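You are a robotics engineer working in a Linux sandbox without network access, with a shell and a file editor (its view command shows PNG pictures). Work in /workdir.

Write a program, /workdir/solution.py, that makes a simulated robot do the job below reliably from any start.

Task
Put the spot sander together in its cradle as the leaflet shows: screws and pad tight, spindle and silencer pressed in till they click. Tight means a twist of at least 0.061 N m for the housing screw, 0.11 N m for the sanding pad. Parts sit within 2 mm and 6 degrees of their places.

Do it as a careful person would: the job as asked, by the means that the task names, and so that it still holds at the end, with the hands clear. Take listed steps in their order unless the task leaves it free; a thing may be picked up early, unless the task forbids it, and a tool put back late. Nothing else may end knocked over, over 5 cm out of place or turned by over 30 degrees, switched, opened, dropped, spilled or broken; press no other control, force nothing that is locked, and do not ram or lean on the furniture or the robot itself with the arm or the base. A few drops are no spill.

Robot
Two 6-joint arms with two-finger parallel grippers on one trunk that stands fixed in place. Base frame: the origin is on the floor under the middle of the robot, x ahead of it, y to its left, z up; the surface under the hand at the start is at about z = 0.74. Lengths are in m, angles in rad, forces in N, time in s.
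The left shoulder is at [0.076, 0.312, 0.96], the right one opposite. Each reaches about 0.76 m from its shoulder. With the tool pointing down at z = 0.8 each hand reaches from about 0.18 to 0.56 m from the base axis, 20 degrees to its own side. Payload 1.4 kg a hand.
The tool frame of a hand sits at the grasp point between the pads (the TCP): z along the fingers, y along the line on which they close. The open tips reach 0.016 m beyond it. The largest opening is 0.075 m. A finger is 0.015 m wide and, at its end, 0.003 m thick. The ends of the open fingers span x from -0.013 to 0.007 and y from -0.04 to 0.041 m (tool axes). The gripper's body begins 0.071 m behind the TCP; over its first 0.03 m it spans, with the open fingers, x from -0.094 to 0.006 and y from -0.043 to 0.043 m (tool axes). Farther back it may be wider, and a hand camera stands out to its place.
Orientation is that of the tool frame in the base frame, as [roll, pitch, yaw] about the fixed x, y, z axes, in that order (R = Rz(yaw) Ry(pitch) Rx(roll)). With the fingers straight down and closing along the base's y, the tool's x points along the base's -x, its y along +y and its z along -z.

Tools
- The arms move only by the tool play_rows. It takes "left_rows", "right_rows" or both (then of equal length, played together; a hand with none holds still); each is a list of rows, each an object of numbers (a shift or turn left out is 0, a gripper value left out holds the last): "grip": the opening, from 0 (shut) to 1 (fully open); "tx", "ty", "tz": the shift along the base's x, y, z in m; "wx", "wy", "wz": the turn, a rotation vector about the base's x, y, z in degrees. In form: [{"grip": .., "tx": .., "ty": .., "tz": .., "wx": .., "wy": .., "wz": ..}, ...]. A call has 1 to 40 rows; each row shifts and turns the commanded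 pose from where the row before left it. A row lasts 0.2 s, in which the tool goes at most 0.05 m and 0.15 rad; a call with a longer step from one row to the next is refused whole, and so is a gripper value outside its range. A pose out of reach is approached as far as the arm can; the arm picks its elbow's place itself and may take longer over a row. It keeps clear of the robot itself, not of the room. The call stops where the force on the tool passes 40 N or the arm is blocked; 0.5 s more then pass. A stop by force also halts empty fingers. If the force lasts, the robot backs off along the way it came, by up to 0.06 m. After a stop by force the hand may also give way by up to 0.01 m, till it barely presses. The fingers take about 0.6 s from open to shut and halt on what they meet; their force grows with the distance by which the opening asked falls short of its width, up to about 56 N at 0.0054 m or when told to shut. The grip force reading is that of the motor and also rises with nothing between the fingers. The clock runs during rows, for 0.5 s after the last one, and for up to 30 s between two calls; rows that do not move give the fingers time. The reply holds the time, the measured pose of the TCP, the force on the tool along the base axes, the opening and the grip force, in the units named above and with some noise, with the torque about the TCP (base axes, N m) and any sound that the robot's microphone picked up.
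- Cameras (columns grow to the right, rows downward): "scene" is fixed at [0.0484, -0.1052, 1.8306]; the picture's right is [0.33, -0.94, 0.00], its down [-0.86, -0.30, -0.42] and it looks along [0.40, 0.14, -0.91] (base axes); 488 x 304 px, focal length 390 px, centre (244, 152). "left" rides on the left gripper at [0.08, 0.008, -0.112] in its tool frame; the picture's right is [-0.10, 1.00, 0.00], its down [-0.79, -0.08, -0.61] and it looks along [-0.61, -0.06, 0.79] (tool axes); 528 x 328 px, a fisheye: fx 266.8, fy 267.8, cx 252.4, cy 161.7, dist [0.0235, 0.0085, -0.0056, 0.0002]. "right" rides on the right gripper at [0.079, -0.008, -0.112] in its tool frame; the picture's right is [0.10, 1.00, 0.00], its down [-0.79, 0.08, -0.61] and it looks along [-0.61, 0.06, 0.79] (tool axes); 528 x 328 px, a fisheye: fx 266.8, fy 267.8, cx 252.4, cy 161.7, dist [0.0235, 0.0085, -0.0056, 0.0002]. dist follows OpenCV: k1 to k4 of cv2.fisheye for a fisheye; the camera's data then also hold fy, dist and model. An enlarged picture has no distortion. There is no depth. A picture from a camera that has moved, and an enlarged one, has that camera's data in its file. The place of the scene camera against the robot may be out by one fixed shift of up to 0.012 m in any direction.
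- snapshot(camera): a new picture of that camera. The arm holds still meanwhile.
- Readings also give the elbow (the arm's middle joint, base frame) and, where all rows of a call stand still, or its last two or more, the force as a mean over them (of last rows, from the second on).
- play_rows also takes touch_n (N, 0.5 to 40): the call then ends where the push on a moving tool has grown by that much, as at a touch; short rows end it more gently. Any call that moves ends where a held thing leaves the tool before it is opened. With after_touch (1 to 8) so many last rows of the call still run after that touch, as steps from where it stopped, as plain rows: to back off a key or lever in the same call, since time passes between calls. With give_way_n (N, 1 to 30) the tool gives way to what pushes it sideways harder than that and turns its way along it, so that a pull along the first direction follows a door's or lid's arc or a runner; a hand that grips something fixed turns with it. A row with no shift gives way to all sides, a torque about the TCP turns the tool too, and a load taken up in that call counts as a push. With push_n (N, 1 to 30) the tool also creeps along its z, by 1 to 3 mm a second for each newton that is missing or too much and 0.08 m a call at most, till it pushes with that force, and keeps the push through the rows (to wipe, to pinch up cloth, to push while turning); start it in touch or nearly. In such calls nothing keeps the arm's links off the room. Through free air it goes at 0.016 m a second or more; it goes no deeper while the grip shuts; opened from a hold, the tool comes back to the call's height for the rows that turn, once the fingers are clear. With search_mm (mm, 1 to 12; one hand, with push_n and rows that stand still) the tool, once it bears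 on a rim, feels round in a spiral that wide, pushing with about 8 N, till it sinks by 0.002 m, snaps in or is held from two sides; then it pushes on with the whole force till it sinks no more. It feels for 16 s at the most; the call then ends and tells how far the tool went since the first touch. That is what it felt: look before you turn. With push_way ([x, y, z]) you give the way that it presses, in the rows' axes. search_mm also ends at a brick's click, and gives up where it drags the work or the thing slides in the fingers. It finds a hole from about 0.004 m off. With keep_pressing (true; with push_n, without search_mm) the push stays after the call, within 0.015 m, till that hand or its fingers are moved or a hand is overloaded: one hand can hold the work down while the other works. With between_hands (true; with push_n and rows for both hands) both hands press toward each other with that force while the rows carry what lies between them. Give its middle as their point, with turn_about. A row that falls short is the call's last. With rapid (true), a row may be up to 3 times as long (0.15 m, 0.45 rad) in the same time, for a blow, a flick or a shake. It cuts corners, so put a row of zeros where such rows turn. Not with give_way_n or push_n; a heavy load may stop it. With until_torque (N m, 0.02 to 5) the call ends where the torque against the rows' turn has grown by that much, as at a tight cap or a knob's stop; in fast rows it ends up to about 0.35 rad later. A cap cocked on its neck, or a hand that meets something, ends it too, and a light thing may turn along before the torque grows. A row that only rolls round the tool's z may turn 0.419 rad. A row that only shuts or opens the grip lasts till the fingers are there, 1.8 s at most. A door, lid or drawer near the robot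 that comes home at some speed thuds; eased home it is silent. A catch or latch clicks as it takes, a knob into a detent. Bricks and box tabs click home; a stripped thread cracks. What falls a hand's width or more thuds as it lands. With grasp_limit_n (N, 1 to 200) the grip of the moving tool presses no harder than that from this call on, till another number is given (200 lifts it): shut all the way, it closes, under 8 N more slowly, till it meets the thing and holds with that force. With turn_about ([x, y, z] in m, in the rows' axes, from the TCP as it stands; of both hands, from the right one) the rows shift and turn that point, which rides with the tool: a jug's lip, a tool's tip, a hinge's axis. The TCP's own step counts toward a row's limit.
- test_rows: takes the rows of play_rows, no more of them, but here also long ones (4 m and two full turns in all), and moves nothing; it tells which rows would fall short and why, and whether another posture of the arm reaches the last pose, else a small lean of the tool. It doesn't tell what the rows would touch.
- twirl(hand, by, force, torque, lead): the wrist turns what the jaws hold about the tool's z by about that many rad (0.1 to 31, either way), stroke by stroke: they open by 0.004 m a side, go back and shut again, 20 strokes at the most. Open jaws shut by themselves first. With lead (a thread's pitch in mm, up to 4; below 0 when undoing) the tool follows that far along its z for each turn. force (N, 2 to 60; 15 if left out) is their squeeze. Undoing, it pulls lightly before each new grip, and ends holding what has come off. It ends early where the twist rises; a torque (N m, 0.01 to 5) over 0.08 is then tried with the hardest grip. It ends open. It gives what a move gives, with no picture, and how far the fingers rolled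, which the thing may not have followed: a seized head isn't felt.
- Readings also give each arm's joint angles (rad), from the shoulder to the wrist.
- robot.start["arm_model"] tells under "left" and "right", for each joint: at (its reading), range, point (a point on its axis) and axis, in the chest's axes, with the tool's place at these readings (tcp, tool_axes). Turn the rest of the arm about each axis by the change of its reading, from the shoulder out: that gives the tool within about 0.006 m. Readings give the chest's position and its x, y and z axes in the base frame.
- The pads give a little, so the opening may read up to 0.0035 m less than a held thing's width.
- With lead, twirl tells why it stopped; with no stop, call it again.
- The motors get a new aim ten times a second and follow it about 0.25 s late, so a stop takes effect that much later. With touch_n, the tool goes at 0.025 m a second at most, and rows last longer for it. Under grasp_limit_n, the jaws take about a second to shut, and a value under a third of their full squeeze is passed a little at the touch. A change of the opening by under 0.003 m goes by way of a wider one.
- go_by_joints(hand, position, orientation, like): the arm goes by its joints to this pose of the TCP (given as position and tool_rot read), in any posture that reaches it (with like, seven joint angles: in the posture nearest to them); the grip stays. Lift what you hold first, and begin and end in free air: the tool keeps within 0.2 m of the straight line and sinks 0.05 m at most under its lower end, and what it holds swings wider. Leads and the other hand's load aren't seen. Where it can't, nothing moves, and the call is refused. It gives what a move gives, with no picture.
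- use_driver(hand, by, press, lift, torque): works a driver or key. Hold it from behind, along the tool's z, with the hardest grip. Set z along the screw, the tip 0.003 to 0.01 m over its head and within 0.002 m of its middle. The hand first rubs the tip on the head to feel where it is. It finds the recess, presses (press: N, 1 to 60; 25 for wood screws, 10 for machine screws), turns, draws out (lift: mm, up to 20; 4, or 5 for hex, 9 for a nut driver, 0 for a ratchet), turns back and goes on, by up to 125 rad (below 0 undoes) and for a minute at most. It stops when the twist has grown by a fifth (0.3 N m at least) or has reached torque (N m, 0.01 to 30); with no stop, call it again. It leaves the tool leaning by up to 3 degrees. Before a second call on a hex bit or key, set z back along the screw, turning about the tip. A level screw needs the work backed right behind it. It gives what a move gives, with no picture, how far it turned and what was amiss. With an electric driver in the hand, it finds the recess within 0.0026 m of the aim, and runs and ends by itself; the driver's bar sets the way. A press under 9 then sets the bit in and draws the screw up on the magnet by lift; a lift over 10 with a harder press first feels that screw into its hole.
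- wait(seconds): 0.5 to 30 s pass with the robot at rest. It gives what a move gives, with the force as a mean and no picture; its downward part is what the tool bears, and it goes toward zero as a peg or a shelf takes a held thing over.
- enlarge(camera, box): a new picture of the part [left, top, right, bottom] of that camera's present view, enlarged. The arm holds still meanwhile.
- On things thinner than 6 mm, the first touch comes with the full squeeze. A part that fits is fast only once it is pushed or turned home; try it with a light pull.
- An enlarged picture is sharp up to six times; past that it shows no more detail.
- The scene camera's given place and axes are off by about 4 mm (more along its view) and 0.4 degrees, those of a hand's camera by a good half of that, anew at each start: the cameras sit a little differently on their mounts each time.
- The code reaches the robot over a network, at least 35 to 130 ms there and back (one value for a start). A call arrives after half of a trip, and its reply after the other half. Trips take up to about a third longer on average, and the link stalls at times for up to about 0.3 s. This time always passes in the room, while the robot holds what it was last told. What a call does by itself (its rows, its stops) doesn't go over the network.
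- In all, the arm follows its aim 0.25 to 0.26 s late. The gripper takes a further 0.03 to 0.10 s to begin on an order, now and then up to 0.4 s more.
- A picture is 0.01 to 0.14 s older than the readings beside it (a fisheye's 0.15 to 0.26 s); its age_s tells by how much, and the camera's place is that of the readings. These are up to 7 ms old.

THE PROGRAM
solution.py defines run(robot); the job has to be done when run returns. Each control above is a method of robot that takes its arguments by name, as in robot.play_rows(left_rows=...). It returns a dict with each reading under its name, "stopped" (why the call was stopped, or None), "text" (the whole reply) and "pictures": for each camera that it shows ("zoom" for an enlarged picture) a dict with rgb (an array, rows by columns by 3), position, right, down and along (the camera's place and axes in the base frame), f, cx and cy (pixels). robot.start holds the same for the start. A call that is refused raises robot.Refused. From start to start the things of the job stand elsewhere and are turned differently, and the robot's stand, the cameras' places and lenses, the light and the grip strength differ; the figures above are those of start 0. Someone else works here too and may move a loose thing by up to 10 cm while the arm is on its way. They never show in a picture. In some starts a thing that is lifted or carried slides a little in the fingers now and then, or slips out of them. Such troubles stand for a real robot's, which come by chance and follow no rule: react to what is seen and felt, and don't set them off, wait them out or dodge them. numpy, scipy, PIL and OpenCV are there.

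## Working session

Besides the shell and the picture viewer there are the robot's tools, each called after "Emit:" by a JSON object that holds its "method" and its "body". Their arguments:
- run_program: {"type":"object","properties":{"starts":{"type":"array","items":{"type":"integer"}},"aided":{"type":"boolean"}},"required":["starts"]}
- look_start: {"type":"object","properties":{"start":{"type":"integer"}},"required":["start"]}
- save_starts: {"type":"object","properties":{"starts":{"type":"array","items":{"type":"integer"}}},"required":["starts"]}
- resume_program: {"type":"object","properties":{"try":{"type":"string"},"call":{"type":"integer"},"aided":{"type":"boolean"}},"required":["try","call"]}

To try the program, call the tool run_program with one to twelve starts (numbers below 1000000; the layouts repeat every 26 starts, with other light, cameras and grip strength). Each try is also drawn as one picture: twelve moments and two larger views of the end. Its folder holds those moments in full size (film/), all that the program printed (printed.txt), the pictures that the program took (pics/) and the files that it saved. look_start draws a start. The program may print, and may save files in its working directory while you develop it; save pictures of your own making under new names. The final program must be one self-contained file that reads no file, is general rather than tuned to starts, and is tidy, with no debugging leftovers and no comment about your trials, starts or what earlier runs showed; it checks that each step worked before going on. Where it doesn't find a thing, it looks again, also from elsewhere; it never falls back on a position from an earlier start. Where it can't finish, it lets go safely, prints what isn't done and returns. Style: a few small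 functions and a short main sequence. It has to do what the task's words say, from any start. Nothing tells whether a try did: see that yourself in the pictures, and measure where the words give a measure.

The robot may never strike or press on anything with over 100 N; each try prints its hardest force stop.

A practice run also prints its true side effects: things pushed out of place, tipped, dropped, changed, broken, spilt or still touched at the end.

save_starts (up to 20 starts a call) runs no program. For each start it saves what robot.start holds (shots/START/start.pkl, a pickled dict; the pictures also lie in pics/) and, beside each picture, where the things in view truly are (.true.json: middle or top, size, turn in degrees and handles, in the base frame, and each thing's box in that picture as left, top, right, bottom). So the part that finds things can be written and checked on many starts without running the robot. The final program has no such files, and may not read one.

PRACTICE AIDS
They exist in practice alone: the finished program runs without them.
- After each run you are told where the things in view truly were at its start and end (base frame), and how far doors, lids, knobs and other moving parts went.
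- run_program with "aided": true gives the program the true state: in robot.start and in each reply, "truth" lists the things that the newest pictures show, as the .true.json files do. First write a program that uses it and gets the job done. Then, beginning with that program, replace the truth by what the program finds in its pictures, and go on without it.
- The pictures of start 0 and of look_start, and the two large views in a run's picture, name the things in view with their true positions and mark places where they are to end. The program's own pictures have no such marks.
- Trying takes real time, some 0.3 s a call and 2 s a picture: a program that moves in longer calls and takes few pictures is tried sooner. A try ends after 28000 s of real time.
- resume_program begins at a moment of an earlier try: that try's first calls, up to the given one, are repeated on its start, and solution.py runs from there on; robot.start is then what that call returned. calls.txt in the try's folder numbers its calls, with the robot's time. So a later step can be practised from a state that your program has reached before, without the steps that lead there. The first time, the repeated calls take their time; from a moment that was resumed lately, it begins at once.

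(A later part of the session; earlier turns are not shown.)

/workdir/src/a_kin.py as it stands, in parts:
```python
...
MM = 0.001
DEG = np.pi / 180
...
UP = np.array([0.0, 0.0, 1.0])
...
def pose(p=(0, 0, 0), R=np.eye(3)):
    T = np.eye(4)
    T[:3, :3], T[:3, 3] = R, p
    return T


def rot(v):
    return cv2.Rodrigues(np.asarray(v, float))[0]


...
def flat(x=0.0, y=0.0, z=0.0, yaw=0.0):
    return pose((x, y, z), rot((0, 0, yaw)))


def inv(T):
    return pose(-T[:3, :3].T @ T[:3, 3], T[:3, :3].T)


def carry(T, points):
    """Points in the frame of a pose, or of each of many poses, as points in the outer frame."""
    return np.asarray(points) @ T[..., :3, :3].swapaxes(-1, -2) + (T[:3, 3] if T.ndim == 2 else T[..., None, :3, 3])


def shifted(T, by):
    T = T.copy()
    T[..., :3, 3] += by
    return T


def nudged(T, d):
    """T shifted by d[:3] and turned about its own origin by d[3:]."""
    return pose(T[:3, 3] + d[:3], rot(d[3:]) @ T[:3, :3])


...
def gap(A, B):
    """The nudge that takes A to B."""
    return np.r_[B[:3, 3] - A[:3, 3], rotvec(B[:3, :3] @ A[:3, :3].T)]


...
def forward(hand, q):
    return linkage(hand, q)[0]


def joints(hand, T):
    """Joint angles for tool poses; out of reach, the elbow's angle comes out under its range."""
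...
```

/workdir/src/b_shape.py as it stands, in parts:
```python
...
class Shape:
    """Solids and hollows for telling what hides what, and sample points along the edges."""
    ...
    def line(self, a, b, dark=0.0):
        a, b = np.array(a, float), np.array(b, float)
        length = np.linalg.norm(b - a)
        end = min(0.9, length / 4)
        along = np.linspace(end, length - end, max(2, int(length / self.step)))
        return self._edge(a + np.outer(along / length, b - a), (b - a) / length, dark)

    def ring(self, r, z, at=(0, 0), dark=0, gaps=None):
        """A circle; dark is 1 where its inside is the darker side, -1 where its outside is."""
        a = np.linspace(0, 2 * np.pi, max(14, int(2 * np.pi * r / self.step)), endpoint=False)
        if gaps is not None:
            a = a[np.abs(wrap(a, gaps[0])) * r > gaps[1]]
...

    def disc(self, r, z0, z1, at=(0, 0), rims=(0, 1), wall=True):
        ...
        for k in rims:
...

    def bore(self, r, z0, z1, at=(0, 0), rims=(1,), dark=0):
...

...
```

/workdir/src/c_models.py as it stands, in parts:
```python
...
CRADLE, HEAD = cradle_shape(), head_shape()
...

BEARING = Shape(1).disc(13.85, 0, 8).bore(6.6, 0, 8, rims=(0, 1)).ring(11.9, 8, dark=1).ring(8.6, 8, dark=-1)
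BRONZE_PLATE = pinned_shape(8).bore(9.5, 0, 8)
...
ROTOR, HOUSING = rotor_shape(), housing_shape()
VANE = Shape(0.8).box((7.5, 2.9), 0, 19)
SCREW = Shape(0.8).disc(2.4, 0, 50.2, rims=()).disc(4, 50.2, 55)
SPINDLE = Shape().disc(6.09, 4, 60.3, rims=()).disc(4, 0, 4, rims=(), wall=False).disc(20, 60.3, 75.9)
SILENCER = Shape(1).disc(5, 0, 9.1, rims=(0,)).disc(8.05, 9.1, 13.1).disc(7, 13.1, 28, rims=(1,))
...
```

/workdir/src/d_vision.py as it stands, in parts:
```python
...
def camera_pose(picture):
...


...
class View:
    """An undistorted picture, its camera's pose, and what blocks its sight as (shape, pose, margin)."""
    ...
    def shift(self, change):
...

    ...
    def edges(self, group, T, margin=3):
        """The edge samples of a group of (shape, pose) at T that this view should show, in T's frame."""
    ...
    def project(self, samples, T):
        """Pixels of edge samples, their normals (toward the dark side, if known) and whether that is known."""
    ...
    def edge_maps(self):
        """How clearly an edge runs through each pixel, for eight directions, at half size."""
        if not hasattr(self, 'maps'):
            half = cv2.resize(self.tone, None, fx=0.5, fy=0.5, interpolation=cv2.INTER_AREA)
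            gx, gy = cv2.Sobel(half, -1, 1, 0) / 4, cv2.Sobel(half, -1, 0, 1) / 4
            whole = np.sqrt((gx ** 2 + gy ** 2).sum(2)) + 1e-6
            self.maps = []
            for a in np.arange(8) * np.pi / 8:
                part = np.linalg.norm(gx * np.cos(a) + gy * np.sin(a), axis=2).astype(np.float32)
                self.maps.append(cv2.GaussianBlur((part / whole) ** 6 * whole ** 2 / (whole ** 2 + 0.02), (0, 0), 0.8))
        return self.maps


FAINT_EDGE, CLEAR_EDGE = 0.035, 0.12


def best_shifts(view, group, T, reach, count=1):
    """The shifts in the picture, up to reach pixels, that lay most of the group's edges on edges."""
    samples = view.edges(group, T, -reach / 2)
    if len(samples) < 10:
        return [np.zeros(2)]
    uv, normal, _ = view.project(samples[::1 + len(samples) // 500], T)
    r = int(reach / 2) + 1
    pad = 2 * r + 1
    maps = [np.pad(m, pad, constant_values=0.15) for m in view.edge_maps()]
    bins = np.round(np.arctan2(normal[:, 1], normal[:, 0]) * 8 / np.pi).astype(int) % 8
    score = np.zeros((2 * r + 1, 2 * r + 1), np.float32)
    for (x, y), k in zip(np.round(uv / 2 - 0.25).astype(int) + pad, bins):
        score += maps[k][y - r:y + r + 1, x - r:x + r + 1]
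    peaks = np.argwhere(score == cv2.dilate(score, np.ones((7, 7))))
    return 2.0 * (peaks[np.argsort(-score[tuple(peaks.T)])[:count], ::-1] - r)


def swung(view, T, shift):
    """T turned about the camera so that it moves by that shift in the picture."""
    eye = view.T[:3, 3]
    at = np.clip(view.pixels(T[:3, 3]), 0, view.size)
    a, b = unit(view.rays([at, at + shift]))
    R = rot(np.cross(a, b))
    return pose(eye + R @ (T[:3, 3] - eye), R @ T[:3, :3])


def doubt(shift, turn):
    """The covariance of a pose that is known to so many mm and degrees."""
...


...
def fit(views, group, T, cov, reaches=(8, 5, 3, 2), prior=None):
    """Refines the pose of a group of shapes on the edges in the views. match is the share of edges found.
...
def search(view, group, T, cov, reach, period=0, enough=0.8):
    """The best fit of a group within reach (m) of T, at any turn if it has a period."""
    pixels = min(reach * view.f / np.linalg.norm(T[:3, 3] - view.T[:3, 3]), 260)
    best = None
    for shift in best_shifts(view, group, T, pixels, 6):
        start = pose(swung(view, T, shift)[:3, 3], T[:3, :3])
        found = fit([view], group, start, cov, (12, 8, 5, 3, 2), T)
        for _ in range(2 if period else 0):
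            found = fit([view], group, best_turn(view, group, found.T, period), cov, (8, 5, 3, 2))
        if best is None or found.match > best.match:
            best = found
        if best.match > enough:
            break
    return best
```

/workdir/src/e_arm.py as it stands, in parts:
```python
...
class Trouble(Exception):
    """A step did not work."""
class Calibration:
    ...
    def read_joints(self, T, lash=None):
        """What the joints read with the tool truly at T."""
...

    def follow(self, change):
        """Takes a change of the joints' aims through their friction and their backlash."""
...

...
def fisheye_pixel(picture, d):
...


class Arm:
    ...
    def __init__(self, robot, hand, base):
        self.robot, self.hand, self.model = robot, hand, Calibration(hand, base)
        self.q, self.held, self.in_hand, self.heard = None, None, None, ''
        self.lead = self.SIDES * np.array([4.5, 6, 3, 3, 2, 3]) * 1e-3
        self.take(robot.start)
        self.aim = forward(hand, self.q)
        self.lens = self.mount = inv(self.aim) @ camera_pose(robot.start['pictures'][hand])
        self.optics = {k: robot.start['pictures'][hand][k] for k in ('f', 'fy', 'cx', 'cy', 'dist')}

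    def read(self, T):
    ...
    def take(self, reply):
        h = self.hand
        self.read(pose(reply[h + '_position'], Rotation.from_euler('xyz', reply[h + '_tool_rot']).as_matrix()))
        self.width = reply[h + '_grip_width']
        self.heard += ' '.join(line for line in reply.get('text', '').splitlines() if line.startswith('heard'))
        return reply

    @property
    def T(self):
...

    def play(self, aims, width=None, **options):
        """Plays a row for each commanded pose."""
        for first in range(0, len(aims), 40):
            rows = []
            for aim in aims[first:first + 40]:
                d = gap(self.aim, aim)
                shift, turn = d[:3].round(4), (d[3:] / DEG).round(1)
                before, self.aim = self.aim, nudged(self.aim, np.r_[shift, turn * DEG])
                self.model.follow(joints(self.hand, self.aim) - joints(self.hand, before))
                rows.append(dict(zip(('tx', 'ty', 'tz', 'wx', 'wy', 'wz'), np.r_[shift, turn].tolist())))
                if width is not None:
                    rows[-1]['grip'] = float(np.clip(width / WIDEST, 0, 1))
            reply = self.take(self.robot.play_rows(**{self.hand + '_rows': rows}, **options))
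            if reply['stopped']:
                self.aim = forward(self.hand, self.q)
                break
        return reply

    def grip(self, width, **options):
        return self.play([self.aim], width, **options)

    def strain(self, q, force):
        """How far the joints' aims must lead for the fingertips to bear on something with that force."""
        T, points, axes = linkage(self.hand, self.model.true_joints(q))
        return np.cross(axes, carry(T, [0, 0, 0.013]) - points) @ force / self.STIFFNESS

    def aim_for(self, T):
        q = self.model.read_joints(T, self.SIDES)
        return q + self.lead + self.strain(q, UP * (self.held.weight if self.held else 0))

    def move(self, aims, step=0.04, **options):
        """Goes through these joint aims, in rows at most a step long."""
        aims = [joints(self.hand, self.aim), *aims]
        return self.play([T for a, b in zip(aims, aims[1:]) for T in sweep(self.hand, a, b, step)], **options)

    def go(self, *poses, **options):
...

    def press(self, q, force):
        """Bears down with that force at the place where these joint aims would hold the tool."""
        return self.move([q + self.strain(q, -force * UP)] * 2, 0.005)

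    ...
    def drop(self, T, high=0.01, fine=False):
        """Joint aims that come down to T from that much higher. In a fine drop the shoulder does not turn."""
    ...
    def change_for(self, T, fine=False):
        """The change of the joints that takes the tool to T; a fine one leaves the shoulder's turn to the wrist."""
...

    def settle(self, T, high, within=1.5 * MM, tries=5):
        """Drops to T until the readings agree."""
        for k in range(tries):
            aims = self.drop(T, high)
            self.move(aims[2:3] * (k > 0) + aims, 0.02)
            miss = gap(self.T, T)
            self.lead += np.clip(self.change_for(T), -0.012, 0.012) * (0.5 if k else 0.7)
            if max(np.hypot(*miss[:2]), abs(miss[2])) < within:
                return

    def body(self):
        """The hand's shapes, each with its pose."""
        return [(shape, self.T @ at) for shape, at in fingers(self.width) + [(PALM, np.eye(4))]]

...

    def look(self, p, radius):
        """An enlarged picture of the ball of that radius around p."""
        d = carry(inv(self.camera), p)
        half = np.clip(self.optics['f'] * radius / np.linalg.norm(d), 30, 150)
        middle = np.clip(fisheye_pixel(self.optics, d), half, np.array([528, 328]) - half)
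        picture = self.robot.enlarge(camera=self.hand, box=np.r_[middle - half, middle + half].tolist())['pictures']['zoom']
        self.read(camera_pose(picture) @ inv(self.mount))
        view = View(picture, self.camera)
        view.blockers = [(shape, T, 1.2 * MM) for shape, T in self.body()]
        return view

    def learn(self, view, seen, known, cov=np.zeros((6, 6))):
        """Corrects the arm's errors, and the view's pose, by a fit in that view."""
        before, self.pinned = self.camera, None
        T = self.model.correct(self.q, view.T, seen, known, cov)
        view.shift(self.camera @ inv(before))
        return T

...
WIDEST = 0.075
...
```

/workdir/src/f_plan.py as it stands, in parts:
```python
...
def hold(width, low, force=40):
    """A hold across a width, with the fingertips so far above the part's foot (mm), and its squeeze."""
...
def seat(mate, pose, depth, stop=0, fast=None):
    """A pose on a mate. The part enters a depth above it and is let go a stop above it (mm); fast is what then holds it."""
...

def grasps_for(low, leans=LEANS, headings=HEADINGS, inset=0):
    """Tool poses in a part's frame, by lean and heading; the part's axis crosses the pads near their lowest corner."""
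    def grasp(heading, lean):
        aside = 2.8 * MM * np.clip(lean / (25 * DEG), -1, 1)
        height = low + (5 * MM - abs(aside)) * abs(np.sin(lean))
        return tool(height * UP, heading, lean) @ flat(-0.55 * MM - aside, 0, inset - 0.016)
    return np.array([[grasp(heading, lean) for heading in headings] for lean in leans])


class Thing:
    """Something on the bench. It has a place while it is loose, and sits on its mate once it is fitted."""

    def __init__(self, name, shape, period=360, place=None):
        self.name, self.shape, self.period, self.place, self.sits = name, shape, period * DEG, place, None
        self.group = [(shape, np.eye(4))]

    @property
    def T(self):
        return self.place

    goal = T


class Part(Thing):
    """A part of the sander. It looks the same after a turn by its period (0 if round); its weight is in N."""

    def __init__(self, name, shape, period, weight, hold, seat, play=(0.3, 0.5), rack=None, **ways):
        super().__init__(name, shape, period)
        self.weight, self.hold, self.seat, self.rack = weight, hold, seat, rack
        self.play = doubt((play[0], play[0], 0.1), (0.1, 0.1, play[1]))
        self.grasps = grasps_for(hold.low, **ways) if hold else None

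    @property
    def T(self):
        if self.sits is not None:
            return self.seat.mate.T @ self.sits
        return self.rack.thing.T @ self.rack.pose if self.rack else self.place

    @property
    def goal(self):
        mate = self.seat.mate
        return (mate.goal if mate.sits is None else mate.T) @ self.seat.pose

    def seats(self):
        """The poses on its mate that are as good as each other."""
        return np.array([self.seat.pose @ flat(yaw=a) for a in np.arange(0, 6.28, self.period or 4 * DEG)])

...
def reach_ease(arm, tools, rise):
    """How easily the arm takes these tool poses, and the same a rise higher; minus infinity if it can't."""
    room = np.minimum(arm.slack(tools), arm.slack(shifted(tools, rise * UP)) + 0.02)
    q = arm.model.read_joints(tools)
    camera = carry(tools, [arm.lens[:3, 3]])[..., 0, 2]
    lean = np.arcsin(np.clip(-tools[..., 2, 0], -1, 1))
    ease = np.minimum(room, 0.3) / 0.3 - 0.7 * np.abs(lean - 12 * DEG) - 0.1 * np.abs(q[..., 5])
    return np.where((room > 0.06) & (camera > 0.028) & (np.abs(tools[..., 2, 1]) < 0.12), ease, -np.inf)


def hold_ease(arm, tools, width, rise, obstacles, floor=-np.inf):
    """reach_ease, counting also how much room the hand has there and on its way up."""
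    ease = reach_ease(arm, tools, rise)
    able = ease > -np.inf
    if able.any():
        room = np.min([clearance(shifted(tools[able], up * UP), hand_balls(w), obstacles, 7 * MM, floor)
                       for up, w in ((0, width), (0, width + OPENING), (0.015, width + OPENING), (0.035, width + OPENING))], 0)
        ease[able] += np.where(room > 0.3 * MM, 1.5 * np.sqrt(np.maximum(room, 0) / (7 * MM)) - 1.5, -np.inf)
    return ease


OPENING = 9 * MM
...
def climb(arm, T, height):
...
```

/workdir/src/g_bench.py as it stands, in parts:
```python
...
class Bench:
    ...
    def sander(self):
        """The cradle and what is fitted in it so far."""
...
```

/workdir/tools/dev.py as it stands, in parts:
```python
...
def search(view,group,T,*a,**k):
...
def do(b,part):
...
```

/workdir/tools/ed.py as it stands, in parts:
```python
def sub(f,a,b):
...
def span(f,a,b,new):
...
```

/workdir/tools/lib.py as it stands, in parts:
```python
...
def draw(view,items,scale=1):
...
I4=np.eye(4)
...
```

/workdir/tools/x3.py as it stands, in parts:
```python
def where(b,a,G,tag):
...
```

View /workdir/v/a.png

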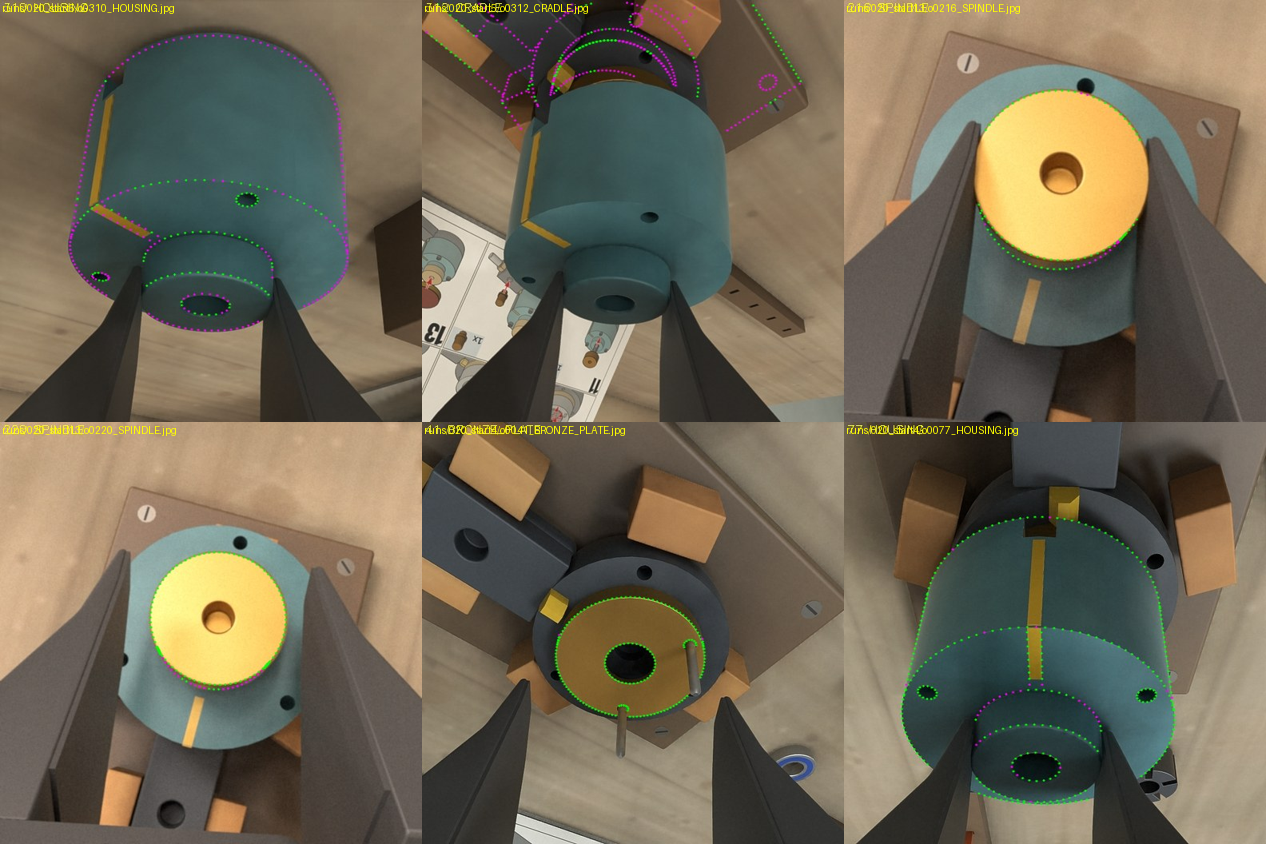

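```bash
cd /workdir && python3 - <<'E'
import json
t=json.load(open('shots/0/pics/000_scene.true.json'))['things']
seen=set()
for x in t:
    if x['name'] in seen: continue
    seen.add(x['name']);print({k:v for k,v in x.items() if k not in('box',)})
E
sed -n 30,48p tools/lib.py; ls runs/020_start13/pics | tail -4; sed -n '/^    def ring/,/^    def outline/p' src/b_shape.py
```

```text
{'name': 'ball bearing', 'centre': [0.324, 0.17, 0.744], 'size': [0.028, 0.028, 0.008], 'yaw': 142.0, 'tilt': 0, 'foot_top_z': [0.74, 0.748]}
{'name': 'bronze end plate', 'centre': [0.512, 0.108, 0.744], 'size': [0.056, 0.056, 0.008], 'yaw': -149.0, 'tilt': 0, 'foot_top_z': [0.74, 0.748]}
{'name': 'slotted rotor', 'centre': [0.586, 0.084, 0.751], 'size': [0.032, 0.032, 0.022], 'yaw': -70.0, 'tilt': 0, 'foot_top_z': [0.74, 0.762]}
{'name': 'motor cylinder', 'centre': [0.67, 0.258, 0.75], 'size': [0.056, 0.056, 0.02], 'yaw': -108.0, 'tilt': 0, 'foot_top_z': [0.74, 0.76]}
{'name': 'grey end plate', 'centre': [0.382, -0.239, 0.744], 'size': [0.056, 0.056, 0.008], 'yaw': 5.0, 'tilt': 0, 'foot_top_z': [0.74, 0.748]}
{'name': 'motor housing', 'centre': [0.578, -0.467, 0.768], 'size': [0.076, 0.076, 0.056], 'yaw': 14.0, 'tilt': 0, 'foot_top_z': [0.74, 0.796]}
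{'name': 'housing screw', 'centre': [0.485, -0.19, 0.777], 'size': [0.008, 0.008, 0.055], 'yaw': -90.0, 'tilt': 0, 'foot_top_z': [0.749, 0.804]}
{'name': 'sander spindle', 'centre': [0.351, -0.112, 0.754], 'size': [0.04, 0.04, 0.076], 'yaw': 113.0, 'tilt': 76, 'foot_top_z': [0.718, 0.79]}
{'name': 'exhaust silencer', 'centre': [0.485, -0.292, 0.79], 'size': [0.016, 0.016, 0.029], 'yaw': -90.0, 'tilt': 0, 'foot_top_z': [0.776, 0.805]}
{'name': 'sanding pad', 'centre': [0.59, -0.235, 0.789], 'size': [0.062, 0.062, 0.027], 'yaw': -90.0, 'tilt': 0, 'foot_top_z': [0.776, 0.803]}
{'name': 'tee handle hex key', 'centre': [0.589, -0.333, 0.806], 'size': [0.02, 0.064, 0.122], 'yaw': -90.0, 'tilt': 2, 'foot_top_z': [0.744, 0.868]}
                    P,D,dk=sh.outline(carry(inv(T@at),v.T[:3,3]));out.append(np.stack([carry(at,P),D@at[:3,:3].T,dk@at[:3,:3].T],1))
                return np.vstack(out)
            S=allpts(g);X=carry(T,S[:,0])
            ok=v.inside(v.pixels(X),4)&~v.blocked(X,[(s,T@a,-.12*MM) for s,a in g]+v.blockers)
            uv,n,sg=v.project(S[ok],T);o,c=v.nearest_edges(uv,n,sg,reach[it])
            cols=[]
            for g2 in gs:
                S2=allpts(g2)
                cols.append(((v.pixels(carry(T,S2[ok,0]))-uv)*n).sum(1)/1e-3 if len(S2)==len(S) else np.zeros(ok.sum()))
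            Jp=np.array(cols).T
            Jt=np.array([((v.pixels(carry(nudged(T,e*1e-6),S[ok,0]))-uv)*n).sum(1)/1e-6 for e in np.eye(6)]).T
            w=c/(1+(o/(.6*reach[it]))**2)**2
            A=Jt.T@(Jt*w[:,None])+np.eye(6);B=Jt.T@(Jp*w[:,None]);Ai=np.linalg.inv(A)
            H+=Jp.T@(Jp*w[:,None])-B.T@Ai@B;b+=Jp.T@(w*o)-B.T@Ai@Jt.T@(w*o)
        d=np.linalg.solve(H,b)
        par={**par,**{k:par[k]+x for k,x in zip(names,d)}}
    sd=np.sqrt(np.diag(np.linalg.inv(H)))
    print(' '.join(f'{k}={par[k]:.2f}({s:.2f})' for k,s in zip(names,sd)))
    return par
248_zoom.json
248_zoom.png
252_zoom.json
252_zoom.png
    def ring(self, r, z, at=(0, 0), dark=0, gaps=None):
        """A circle; dark is 1 where its inside is the darker side, -1 where its outside is."""
        a = np.linspace(0, 2 * np.pi, max(14, int(2 * np.pi * r / self.step)), endpoint=False)
        if gaps is not None:
            a = a[np.abs(wrap(a, gaps[0])) * r > gaps[1]]
        out = np.c_[np.cos(a), np.sin(a), 0 * a]
        return self._edge(out * r + [*at, z], np.cross(UP, out), -dark * out)

    def disc(self, r, z0, z1, at=(0, 0), rims=(0, 1), wall=True):
        self._solid(np.array([*at, r, z0, z1]) * MM, [(at[0] - r, at[1] - r, z0), (at[0] + r, at[1] + r, z1)])
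        for k in rims:
            self.ring(r, (z0, z1)[k], at)
        if wall:
            self.walls += [np.array([*at, r, z]) * MM for z in np.linspace(z0 + 1, z1 - 1, max(2, int((z1 - z0) / self.step)))]
        return self

    def bore(self, r, z0, z1, at=(0, 0), rims=(1,), dark=0):
        self.hollows.append(np.array([*at, r, z0, z1 + 2]) * MM)
        for k in rims:
            self.ring(r, (z0, z1)[k], at, dark * k)
        return self

    def box(self, size, z0, z1, at=(0, 0), turn=0, edges='tsb', hollow=False):
        R = rot((0, 0, turn * DEG))
        c = np.array([[-1, -1, 0], [1, -1, 0], [1, 1, 0], [-1, 1, 0]]) * [size[0] / 2, size[1] / 2, 0] @ R.T + [*at, 0]
        normals = np.vstack([R.T, -R.T])
        half = np.array([size[0], size[1], z1 - z0 + 4 * hollow]) / 2
        planes = np.c_[normals, (normals @ [*at, (z0 + z1) / 2] + np.r_[half, half]) * MM]
        if hollow:
            self.hollows.append(planes)
        else:
            self._solid(planes, np.vstack([c + z0 * UP, c + z1 * UP]))
        for a, b in zip(c, np.roll(c, 1, 0)):
            for kind, p, q in (('t', a + z1 * UP, b + z1 * UP), ('s', a + z0 * UP, a + z1 * UP), ('b', a + z0 * UP, b + z0 * UP)):
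                if kind in edges:
                    self.line(p, q)
        return self

    def hull(self, corners):
        planes = np.unique(ConvexHull(np.array(corners, float) * MM).equations.round(7), axis=0)
        self._solid(planes * [1, 1, 1, -1], corners)
        return self

    def outline(self, eye):
```

```bash
cd /workdir && cat > tools/an13.py <<'E'
exec(open('/workdir/tools/lib.py').read())
from PIL import Image
def load(f):
    p=json.load(open(f[:-3]+'json'));p['rgb']=np.array(Image.open(f).convert('RGB'));return p
C=np.array([.51,.01,.74])
g=[(CRADLE,I4),(HEAD,I4),(HOUSING,flat(0,0,.038))]
ims=[]
for n in('252','248'):
    p=load(f'runs/020_start13/pics/{n}_zoom.png');v=View(p);v.T=shifted(v.T,-C)
    v.blockers=[(SPINDLE,flat(0,0,.034),.001)]
    f=search(v,g,I4,doubt(20,5),.04);f=fit([v],g,f.T,doubt(20,5));print(f.match,f.count)
    v.shift(inv(f.T));v.blockers=[];print('cam',v.T[:3,3])
    for name,r0 in(('disc',20),('bore',4.2)):
        best=[]
        for r in np.arange(r0-1,r0+1,.05):
            s=Shape(.5).disc(1,0,1,rims=(),wall=False).ring(r,110);ff=fit([v],[(s,I4)],I4,doubt((1,1,.01),.01),(5,3,2,2));best.append((ff.match,r,ff.T[:2,3]*1e3))
        print(name,max(best,key=lambda b:b[0]))
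    ims.append(draw(v,[(g,I4),([(SPINDLE,I4)],flat(0,0,.0341))],1.3))
cv2.imwrite('v/a.png',np.hstack(ims)[...,::-1])
E
python3 tools/an13.py
```

```text
0.5591232385963099 618
cam [ 0.   -0.03  0.28]
disc (np.float64(0.9938136839167457), np.float64(19.450000000000006), array([-0.13,  0.06]))
bore (np.float64(0.9549023299730323), np.float64(4.849999999999994), array([-0.09,  0.07]))
0.5190100315132253 517
cam [ 0.   -0.04  0.25]
disc (np.float64(0.9050526076620797), np.float64(19.450000000000006), array([0.08, 0.04]))
bore (np.float64(0.9656364690081501), np.float64(4.849999999999994), array([0.02, 0.07]))
```

View /workdir/v/a.png

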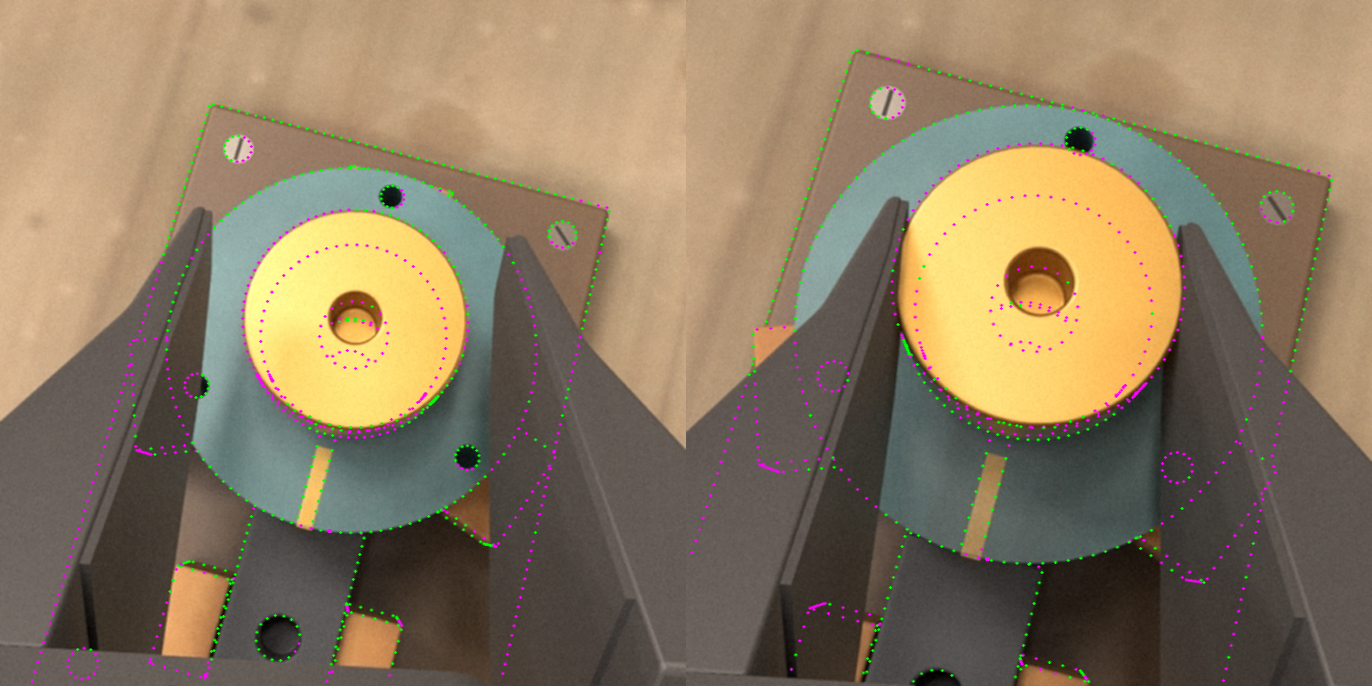

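```bash
cd /workdir && cp -r src old/src020 && cat tools/mk.sh tools/ed.py && grep -h -A3 "##### vane" runs/020_start5/log.txt | grep width | cut -c1-30; python3 - <<'E'
exec(open('/workdir/tools/ed.py').read())
# models
sub('c',"BEARING = Shape(1).disc(13.85, 0, 8).bore(6.6, 0, 8, rims=(0, 1)).ring(11.9, 8, dark=1).ring(8.6, 8, dark=-1)",
 "BEARING = Shape(1).disc(13.8, 0, 8).bore(6.56, 0, 8, rims=(0, 1)).ring(11.83, 8, dark=1).ring(8.55, 8, dark=-1)")
sub('c',"SCREW = Shape(0.8).disc(2.4, 0, 50.2, rims=()).disc(4, 50.2, 55)","SCREW = Shape(0.8).disc(2.4, 0, 50.2, rims=()).ring(2.35, 0.1).ring(2.35, 0.11).disc(4, 50.2, 55)")
sub('c',"SPINDLE = Shape().disc(6.09, 4, 60.3, rims=()).disc(4, 0, 4, rims=(), wall=False).disc(20, 60.3, 75.9)",
 "SPINDLE = Shape().disc(6.09, 4, 60.3, rims=()).disc(4, 0, 4, rims=(), wall=False).disc(19.8, 60.3, 75.9, rims=(0,))\nSPINDLE.ring(19.5, 75.9).bore(4.85, 67, 75.9)")
# vision
sub('d',"""                self.maps.append(cv2.GaussianBlur((part / whole) ** 6 * whole ** 2 / (whole ** 2 + 0.02), (0, 0), 0.8))
        return self.maps


FAINT_EDGE, CLEAR_EDGE = 0.035, 0.12
""","""                clarity = cv2.GaussianBlur((part / whole) ** 6 * whole ** 2 / (whole ** 2 + 0.02), (0, 0), 0.8)
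                self.maps.append(np.pad(clarity, BORDER, constant_values=0.15))
        return self.maps


FAINT_EDGE, CLEAR_EDGE, BORDER = 0.035, 0.12, 200
""")
span('d','def best_shifts','def swung','''def best_shifts(view, group, T, reach, count=1):
    """The shifts in the picture, up to reach pixels, that lay most of the group's edges on edges, each after its score."""
    reach = min(reach, 260)
    samples = view.edges(group, T, -reach / 2)
    if len(samples) < 10:
        return [(0, np.zeros(2))]
    uv, normal, _ = view.project(samples[::1 + len(samples) // 500], T)
    r, maps = int(reach / 2) + 1, view.edge_maps()
    bins = np.round(np.arctan2(normal[:, 1], normal[:, 0]) * 8 / np.pi).astype(int) % 8
    score = np.zeros((2 * r + 1, 2 * r + 1), np.float32)
    for (x, y), k in zip(np.round(uv / 2 - 0.25).astype(int) + BORDER, bins):
        score += maps[k][y - r:y + r + 1, x - r:x + r + 1]
    peaks = np.argwhere(score == cv2.dilate(score, np.ones((7, 7))))
    peaks = peaks[np.argsort(-score[tuple(peaks.T)])[:count]]
    return [(score[y, x] / len(uv), 2.0 * np.array([x - r, y - r])) for y, x in peaks]


''')
sub('d',"""    pixels = min(reach * view.f / np.linalg.norm(T[:3, 3] - view.T[:3, 3]), 260)
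    best = None
    for shift in best_shifts(view, group, T, pixels, 6):""","""    best = None
    for _, shift in best_shifts(view, group, T, reach * view.f / np.linalg.norm(T[:3, 3] - view.T[:3, 3]), 6):""")
# arm
span('e','    def play(self','    def grip(self','''    def play(self, aims, width=None, **options):
        """Plays a row for each commanded pose; returns why the call was stopped, if it was."""
        for first in range(0, len(aims), 40):
            rows, played = [], [self.aim]
            for aim in aims[first:first + 40]:
                d = gap(played[-1], aim)
                shift, turn = d[:3].round(4), (d[3:] / DEG).round(1)
                played.append(nudged(played[-1], np.r_[shift, turn * DEG]))
                rows.append(dict(zip(('tx', 'ty', 'tz', 'wx', 'wy', 'wz'), np.r_[shift, turn].tolist())))
                if width is not None:
                    rows[-1]['grip'] = float(np.clip(width / WIDEST, 0, 1))
            try:
                reply = self.robot.play_rows(**{self.hand + '_rows': rows}, **options)
            except self.robot.Refused as refusal:
                raise Trouble(f'the {self.hand} arm refused a move: {refusal}')
            for change in np.diff(joints(self.hand, np.array(played)), axis=0):
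                self.model.follow(change)
            self.take(reply)
            self.aim = forward(self.hand, self.q) if reply['stopped'] else played[-1]
            if reply['stopped']:
                break
        stopped = str(reply['stopped'] or '')
        if self.held and ('left the tool' in stopped or self.width < self.held.hold.width - 5 * MM):
            part, self.held = self.held, None
            raise Trouble(f'the {part.name} slipped out of the fingers')
        return stopped

''')
sub('e',"""        self.heard += ' '.join(line for line in reply.get('text', '').splitlines() if line.startswith('heard'))
        return reply
""","""        self.heard += ' '.join(line for line in reply.get('text', '').splitlines() if line.startswith('heard'))
""")
sub('e','''    def move(self, aims''','''    def aims_along(self, poses):
        """Joint aims that lead the tool along these poses, whichever way each joint then turns."""
        sides = np.tanh(np.gradient(self.model.read_joints(poses), axis=0) / 0.004)
        return self.model.read_joints(poses, sides) + self.lead + (sides - self.SIDES) * self.model.FRICTION

    def move(self, aims''')
sub('e','''    def press(self''','''    def rise(self, by, step=0.012):
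        self.go(self.T, *climb(self, self.T, self.T[2, 3] + by), step=step)

    def press(self''')
span('e','    def settle(self','    def body(self','''    def settle(self, T, high, within=1.5 * MM, tries=5):
        """Drops to T until the readings agree; tells whether they roughly do."""
        for k in range(tries):
            aims = self.drop(T, high)
            self.move(aims[2:3] * (k > 0) + aims, 0.02)
            miss = gap(self.T, T)
            self.lead += np.clip(self.change_for(T), -0.012, 0.012) * (0.5 if k else 0.7)
            off = max(np.hypot(*miss[:2]), abs(miss[2]))
            if off < within * (1 + k / 5):
                break
        return off < 4 * MM

''')
span('e','    def look(self','    def learn(self','''    def look(self, p, radius):
        """An enlarged picture of the ball of that radius around p."""
        d = carry(inv(self.camera), p)
        return self.enlarge(fisheye_pixel(self.optics, d), np.clip(self.optics['f'] * radius / np.linalg.norm(d), 30, 160))

    def enlarge(self, middle, half):
        middle = np.clip(middle, half, self.optics['size'] - half)
        picture = self.robot.enlarge(camera=self.hand, box=np.r_[middle - half, middle + half].tolist())['pictures']['zoom']
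        self.read(camera_pose(picture) @ inv(self.mount))
        view = View(picture, self.camera)
        view.blockers = [(shape, T, 1.2 * MM) for shape, T in self.body()]
        return view

''')
sub('e',"""        self.lens = self.mount = inv(self.aim) @ camera_pose(robot.start['pictures'][hand])
        self.optics = {k: robot.start['pictures'][hand][k] for k in ('f', 'fy', 'cx', 'cy', 'dist')}
""","""        picture = robot.start['pictures'][hand]
        self.lens = self.mount = inv(self.aim) @ camera_pose(picture)
        self.optics = {k: picture[k] for k in ('f', 'fy', 'cx', 'cy', 'dist')} | {'size': np.array(picture['rgb'].shape[1::-1])}
""")
# plan
span('f','class Thing:','    def seats(self)','''class Thing:
    """Something on the bench; it has a place once it has been found. It looks the same after a turn by its period
    (0 if round), and may lie on the table in any of its rests."""

    def __init__(self, name, shape, period=0, place=None, rack=None, rests=(np.eye(4),)):
        self.name, self.shape, self.period, self.rests = name, shape, period * DEG, rests
        self.place, self.rack, self.home, self.sits = place, rack, rack, None
        self.group = [(shape, np.eye(4))]

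    @property
    def T(self):
        if self.sits is not None:
            return self.seat.mate.T @ self.sits
        if self.rack:
            return None if self.rack.thing.T is None else self.rack.thing.T @ self.rack.pose
        return self.place

    goal = T


class Part(Thing):
    """A part of the sander. It lies loose or stands in a rack, until it sits on its mate; its weight is in N."""

    def __init__(self, name, shape, period, weight, hold, seat, play=(0.3, 0.5), rack=None, rests=(np.eye(4),), **ways):
        super().__init__(name, shape, period, None, rack, rests)
        self.weight, self.hold, self.seat = weight, hold, seat
        self.play = doubt((play[0], play[0], 0.1), (0.1, 0.1, play[1]))
        self.grasps = grasps_for(hold.low, **ways) if hold else None

    @property
    def goal(self):
        mate = self.seat.mate
        return (mate.goal if mate.sits is None else mate.T) @ self.seat.pose

''')
sub('f','''def grasps_for(''','''def lying(tilt, middle, height):
    """The rest of a long part that lies tilted that much, with the point that far up its axis at that height (mm)."""
    return pose(height * MM * UP, rot((0, tilt * DEG, 0))) @ flat(0, 0, -middle * MM)


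def grasps_for(''')
sub('f',"""    ease = np.minimum(room, 0.3) / 0.3 - 0.7 * np.abs(lean - 12 * DEG) - 0.1 * np.abs(q[..., 5])
    return np.where((room > 0.06) & (camera > 0.028) & (np.abs(tools[..., 2, 1]) < 0.12), ease, -np.inf)""",
"""    roll = np.abs(tools[..., 2, 1])
    ease = np.minimum(room, 0.3) / 0.3 - 0.7 * np.abs(lean - 12 * DEG) - 0.1 * np.abs(q[..., 5]) - roll
    return np.where((room > 0.06) & (camera > 0.022) & (roll < 0.45), ease - 30 * np.maximum(0.035 - camera, 0), -np.inf)""")
sub('f',"""    ease = reach_ease(arm, tools, rise)
    able = ease > -np.inf
""","""    ease = reach_ease(arm, tools, rise)
    tips = [(x, side * (width + OPENING) / 2, 0.016) for x in (-4.5 * MM, 5.6 * MM) for side in (-1, 1)]
    ease[carry(tools, tips)[..., 2].min(-1) < 0] = -np.inf
    able = ease > -np.inf
""")
E
sed -n '/^def carry/,/^def shifted/p;/^def yaw_of/,/^def unit/p' src/a_kin.py; head -12 src/a_kin.py
```

```text
#!/bin/bash
cd /workdir; cat src/[a-y]_*.py tools/dev.py "$@" > solution.py; python3 -c "compile(open('solution.py').read(),'s','exec')"
def sub(f,a,b):
    f='/workdir/'+(f if '/' in f else next('src/'+x for x in __import__('os').listdir('/workdir/src') if x.startswith(f+'_')))
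    s=open(f).read(); assert s.count(a)==1,(f,a,s.count(a)); open(f,'w').write(s.replace(a,b))
def span(f,a,b,new):
    f='/workdir/'+(f if '/' in f else next('src/'+x for x in __import__('os').listdir('/workdir/src') if x.startswith(f+'_')))
    s=open(f).read(); assert s.count(a)==1,(f,a,s.count(a)); i=s.index(a); j=s.index(b,i+1) if b else len(s); open(f,'w').write(s[:i]+new+s[j:])
133    width 2.2 in hand err [
156    width 1.9 in hand err [
177    width 2.2 in hand err [
204    width 1.9 in hand err [
229    width 2.2 in hand err [
def carry(T, points):
    """Points in the frame of a pose, or of each of many poses, as points in the outer frame."""
    return np.asarray(points) @ T[..., :3, :3].swapaxes(-1, -2) + (T[:3, 3] if T.ndim == 2 else T[..., None, :3, 3])


def shifted(T, by):
def yaw_of(T):
    return np.arctan2(T[1, 0] - T[0, 1], T[0, 0] + T[1, 1])


def wrap(a, period=2 * np.pi):
    return (a + period / 2) % period - period / 2


def unit(v):
from collections import namedtuple

import numpy as np
import cv2
from scipy.linalg import block_diag
from scipy.spatial import ConvexHull
from scipy.spatial.transform import Rotation

MM = 0.001
DEG = np.pi / 180
TABLE = 0.74
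UP = np.array([0.0, 0.0, 1.0])
```

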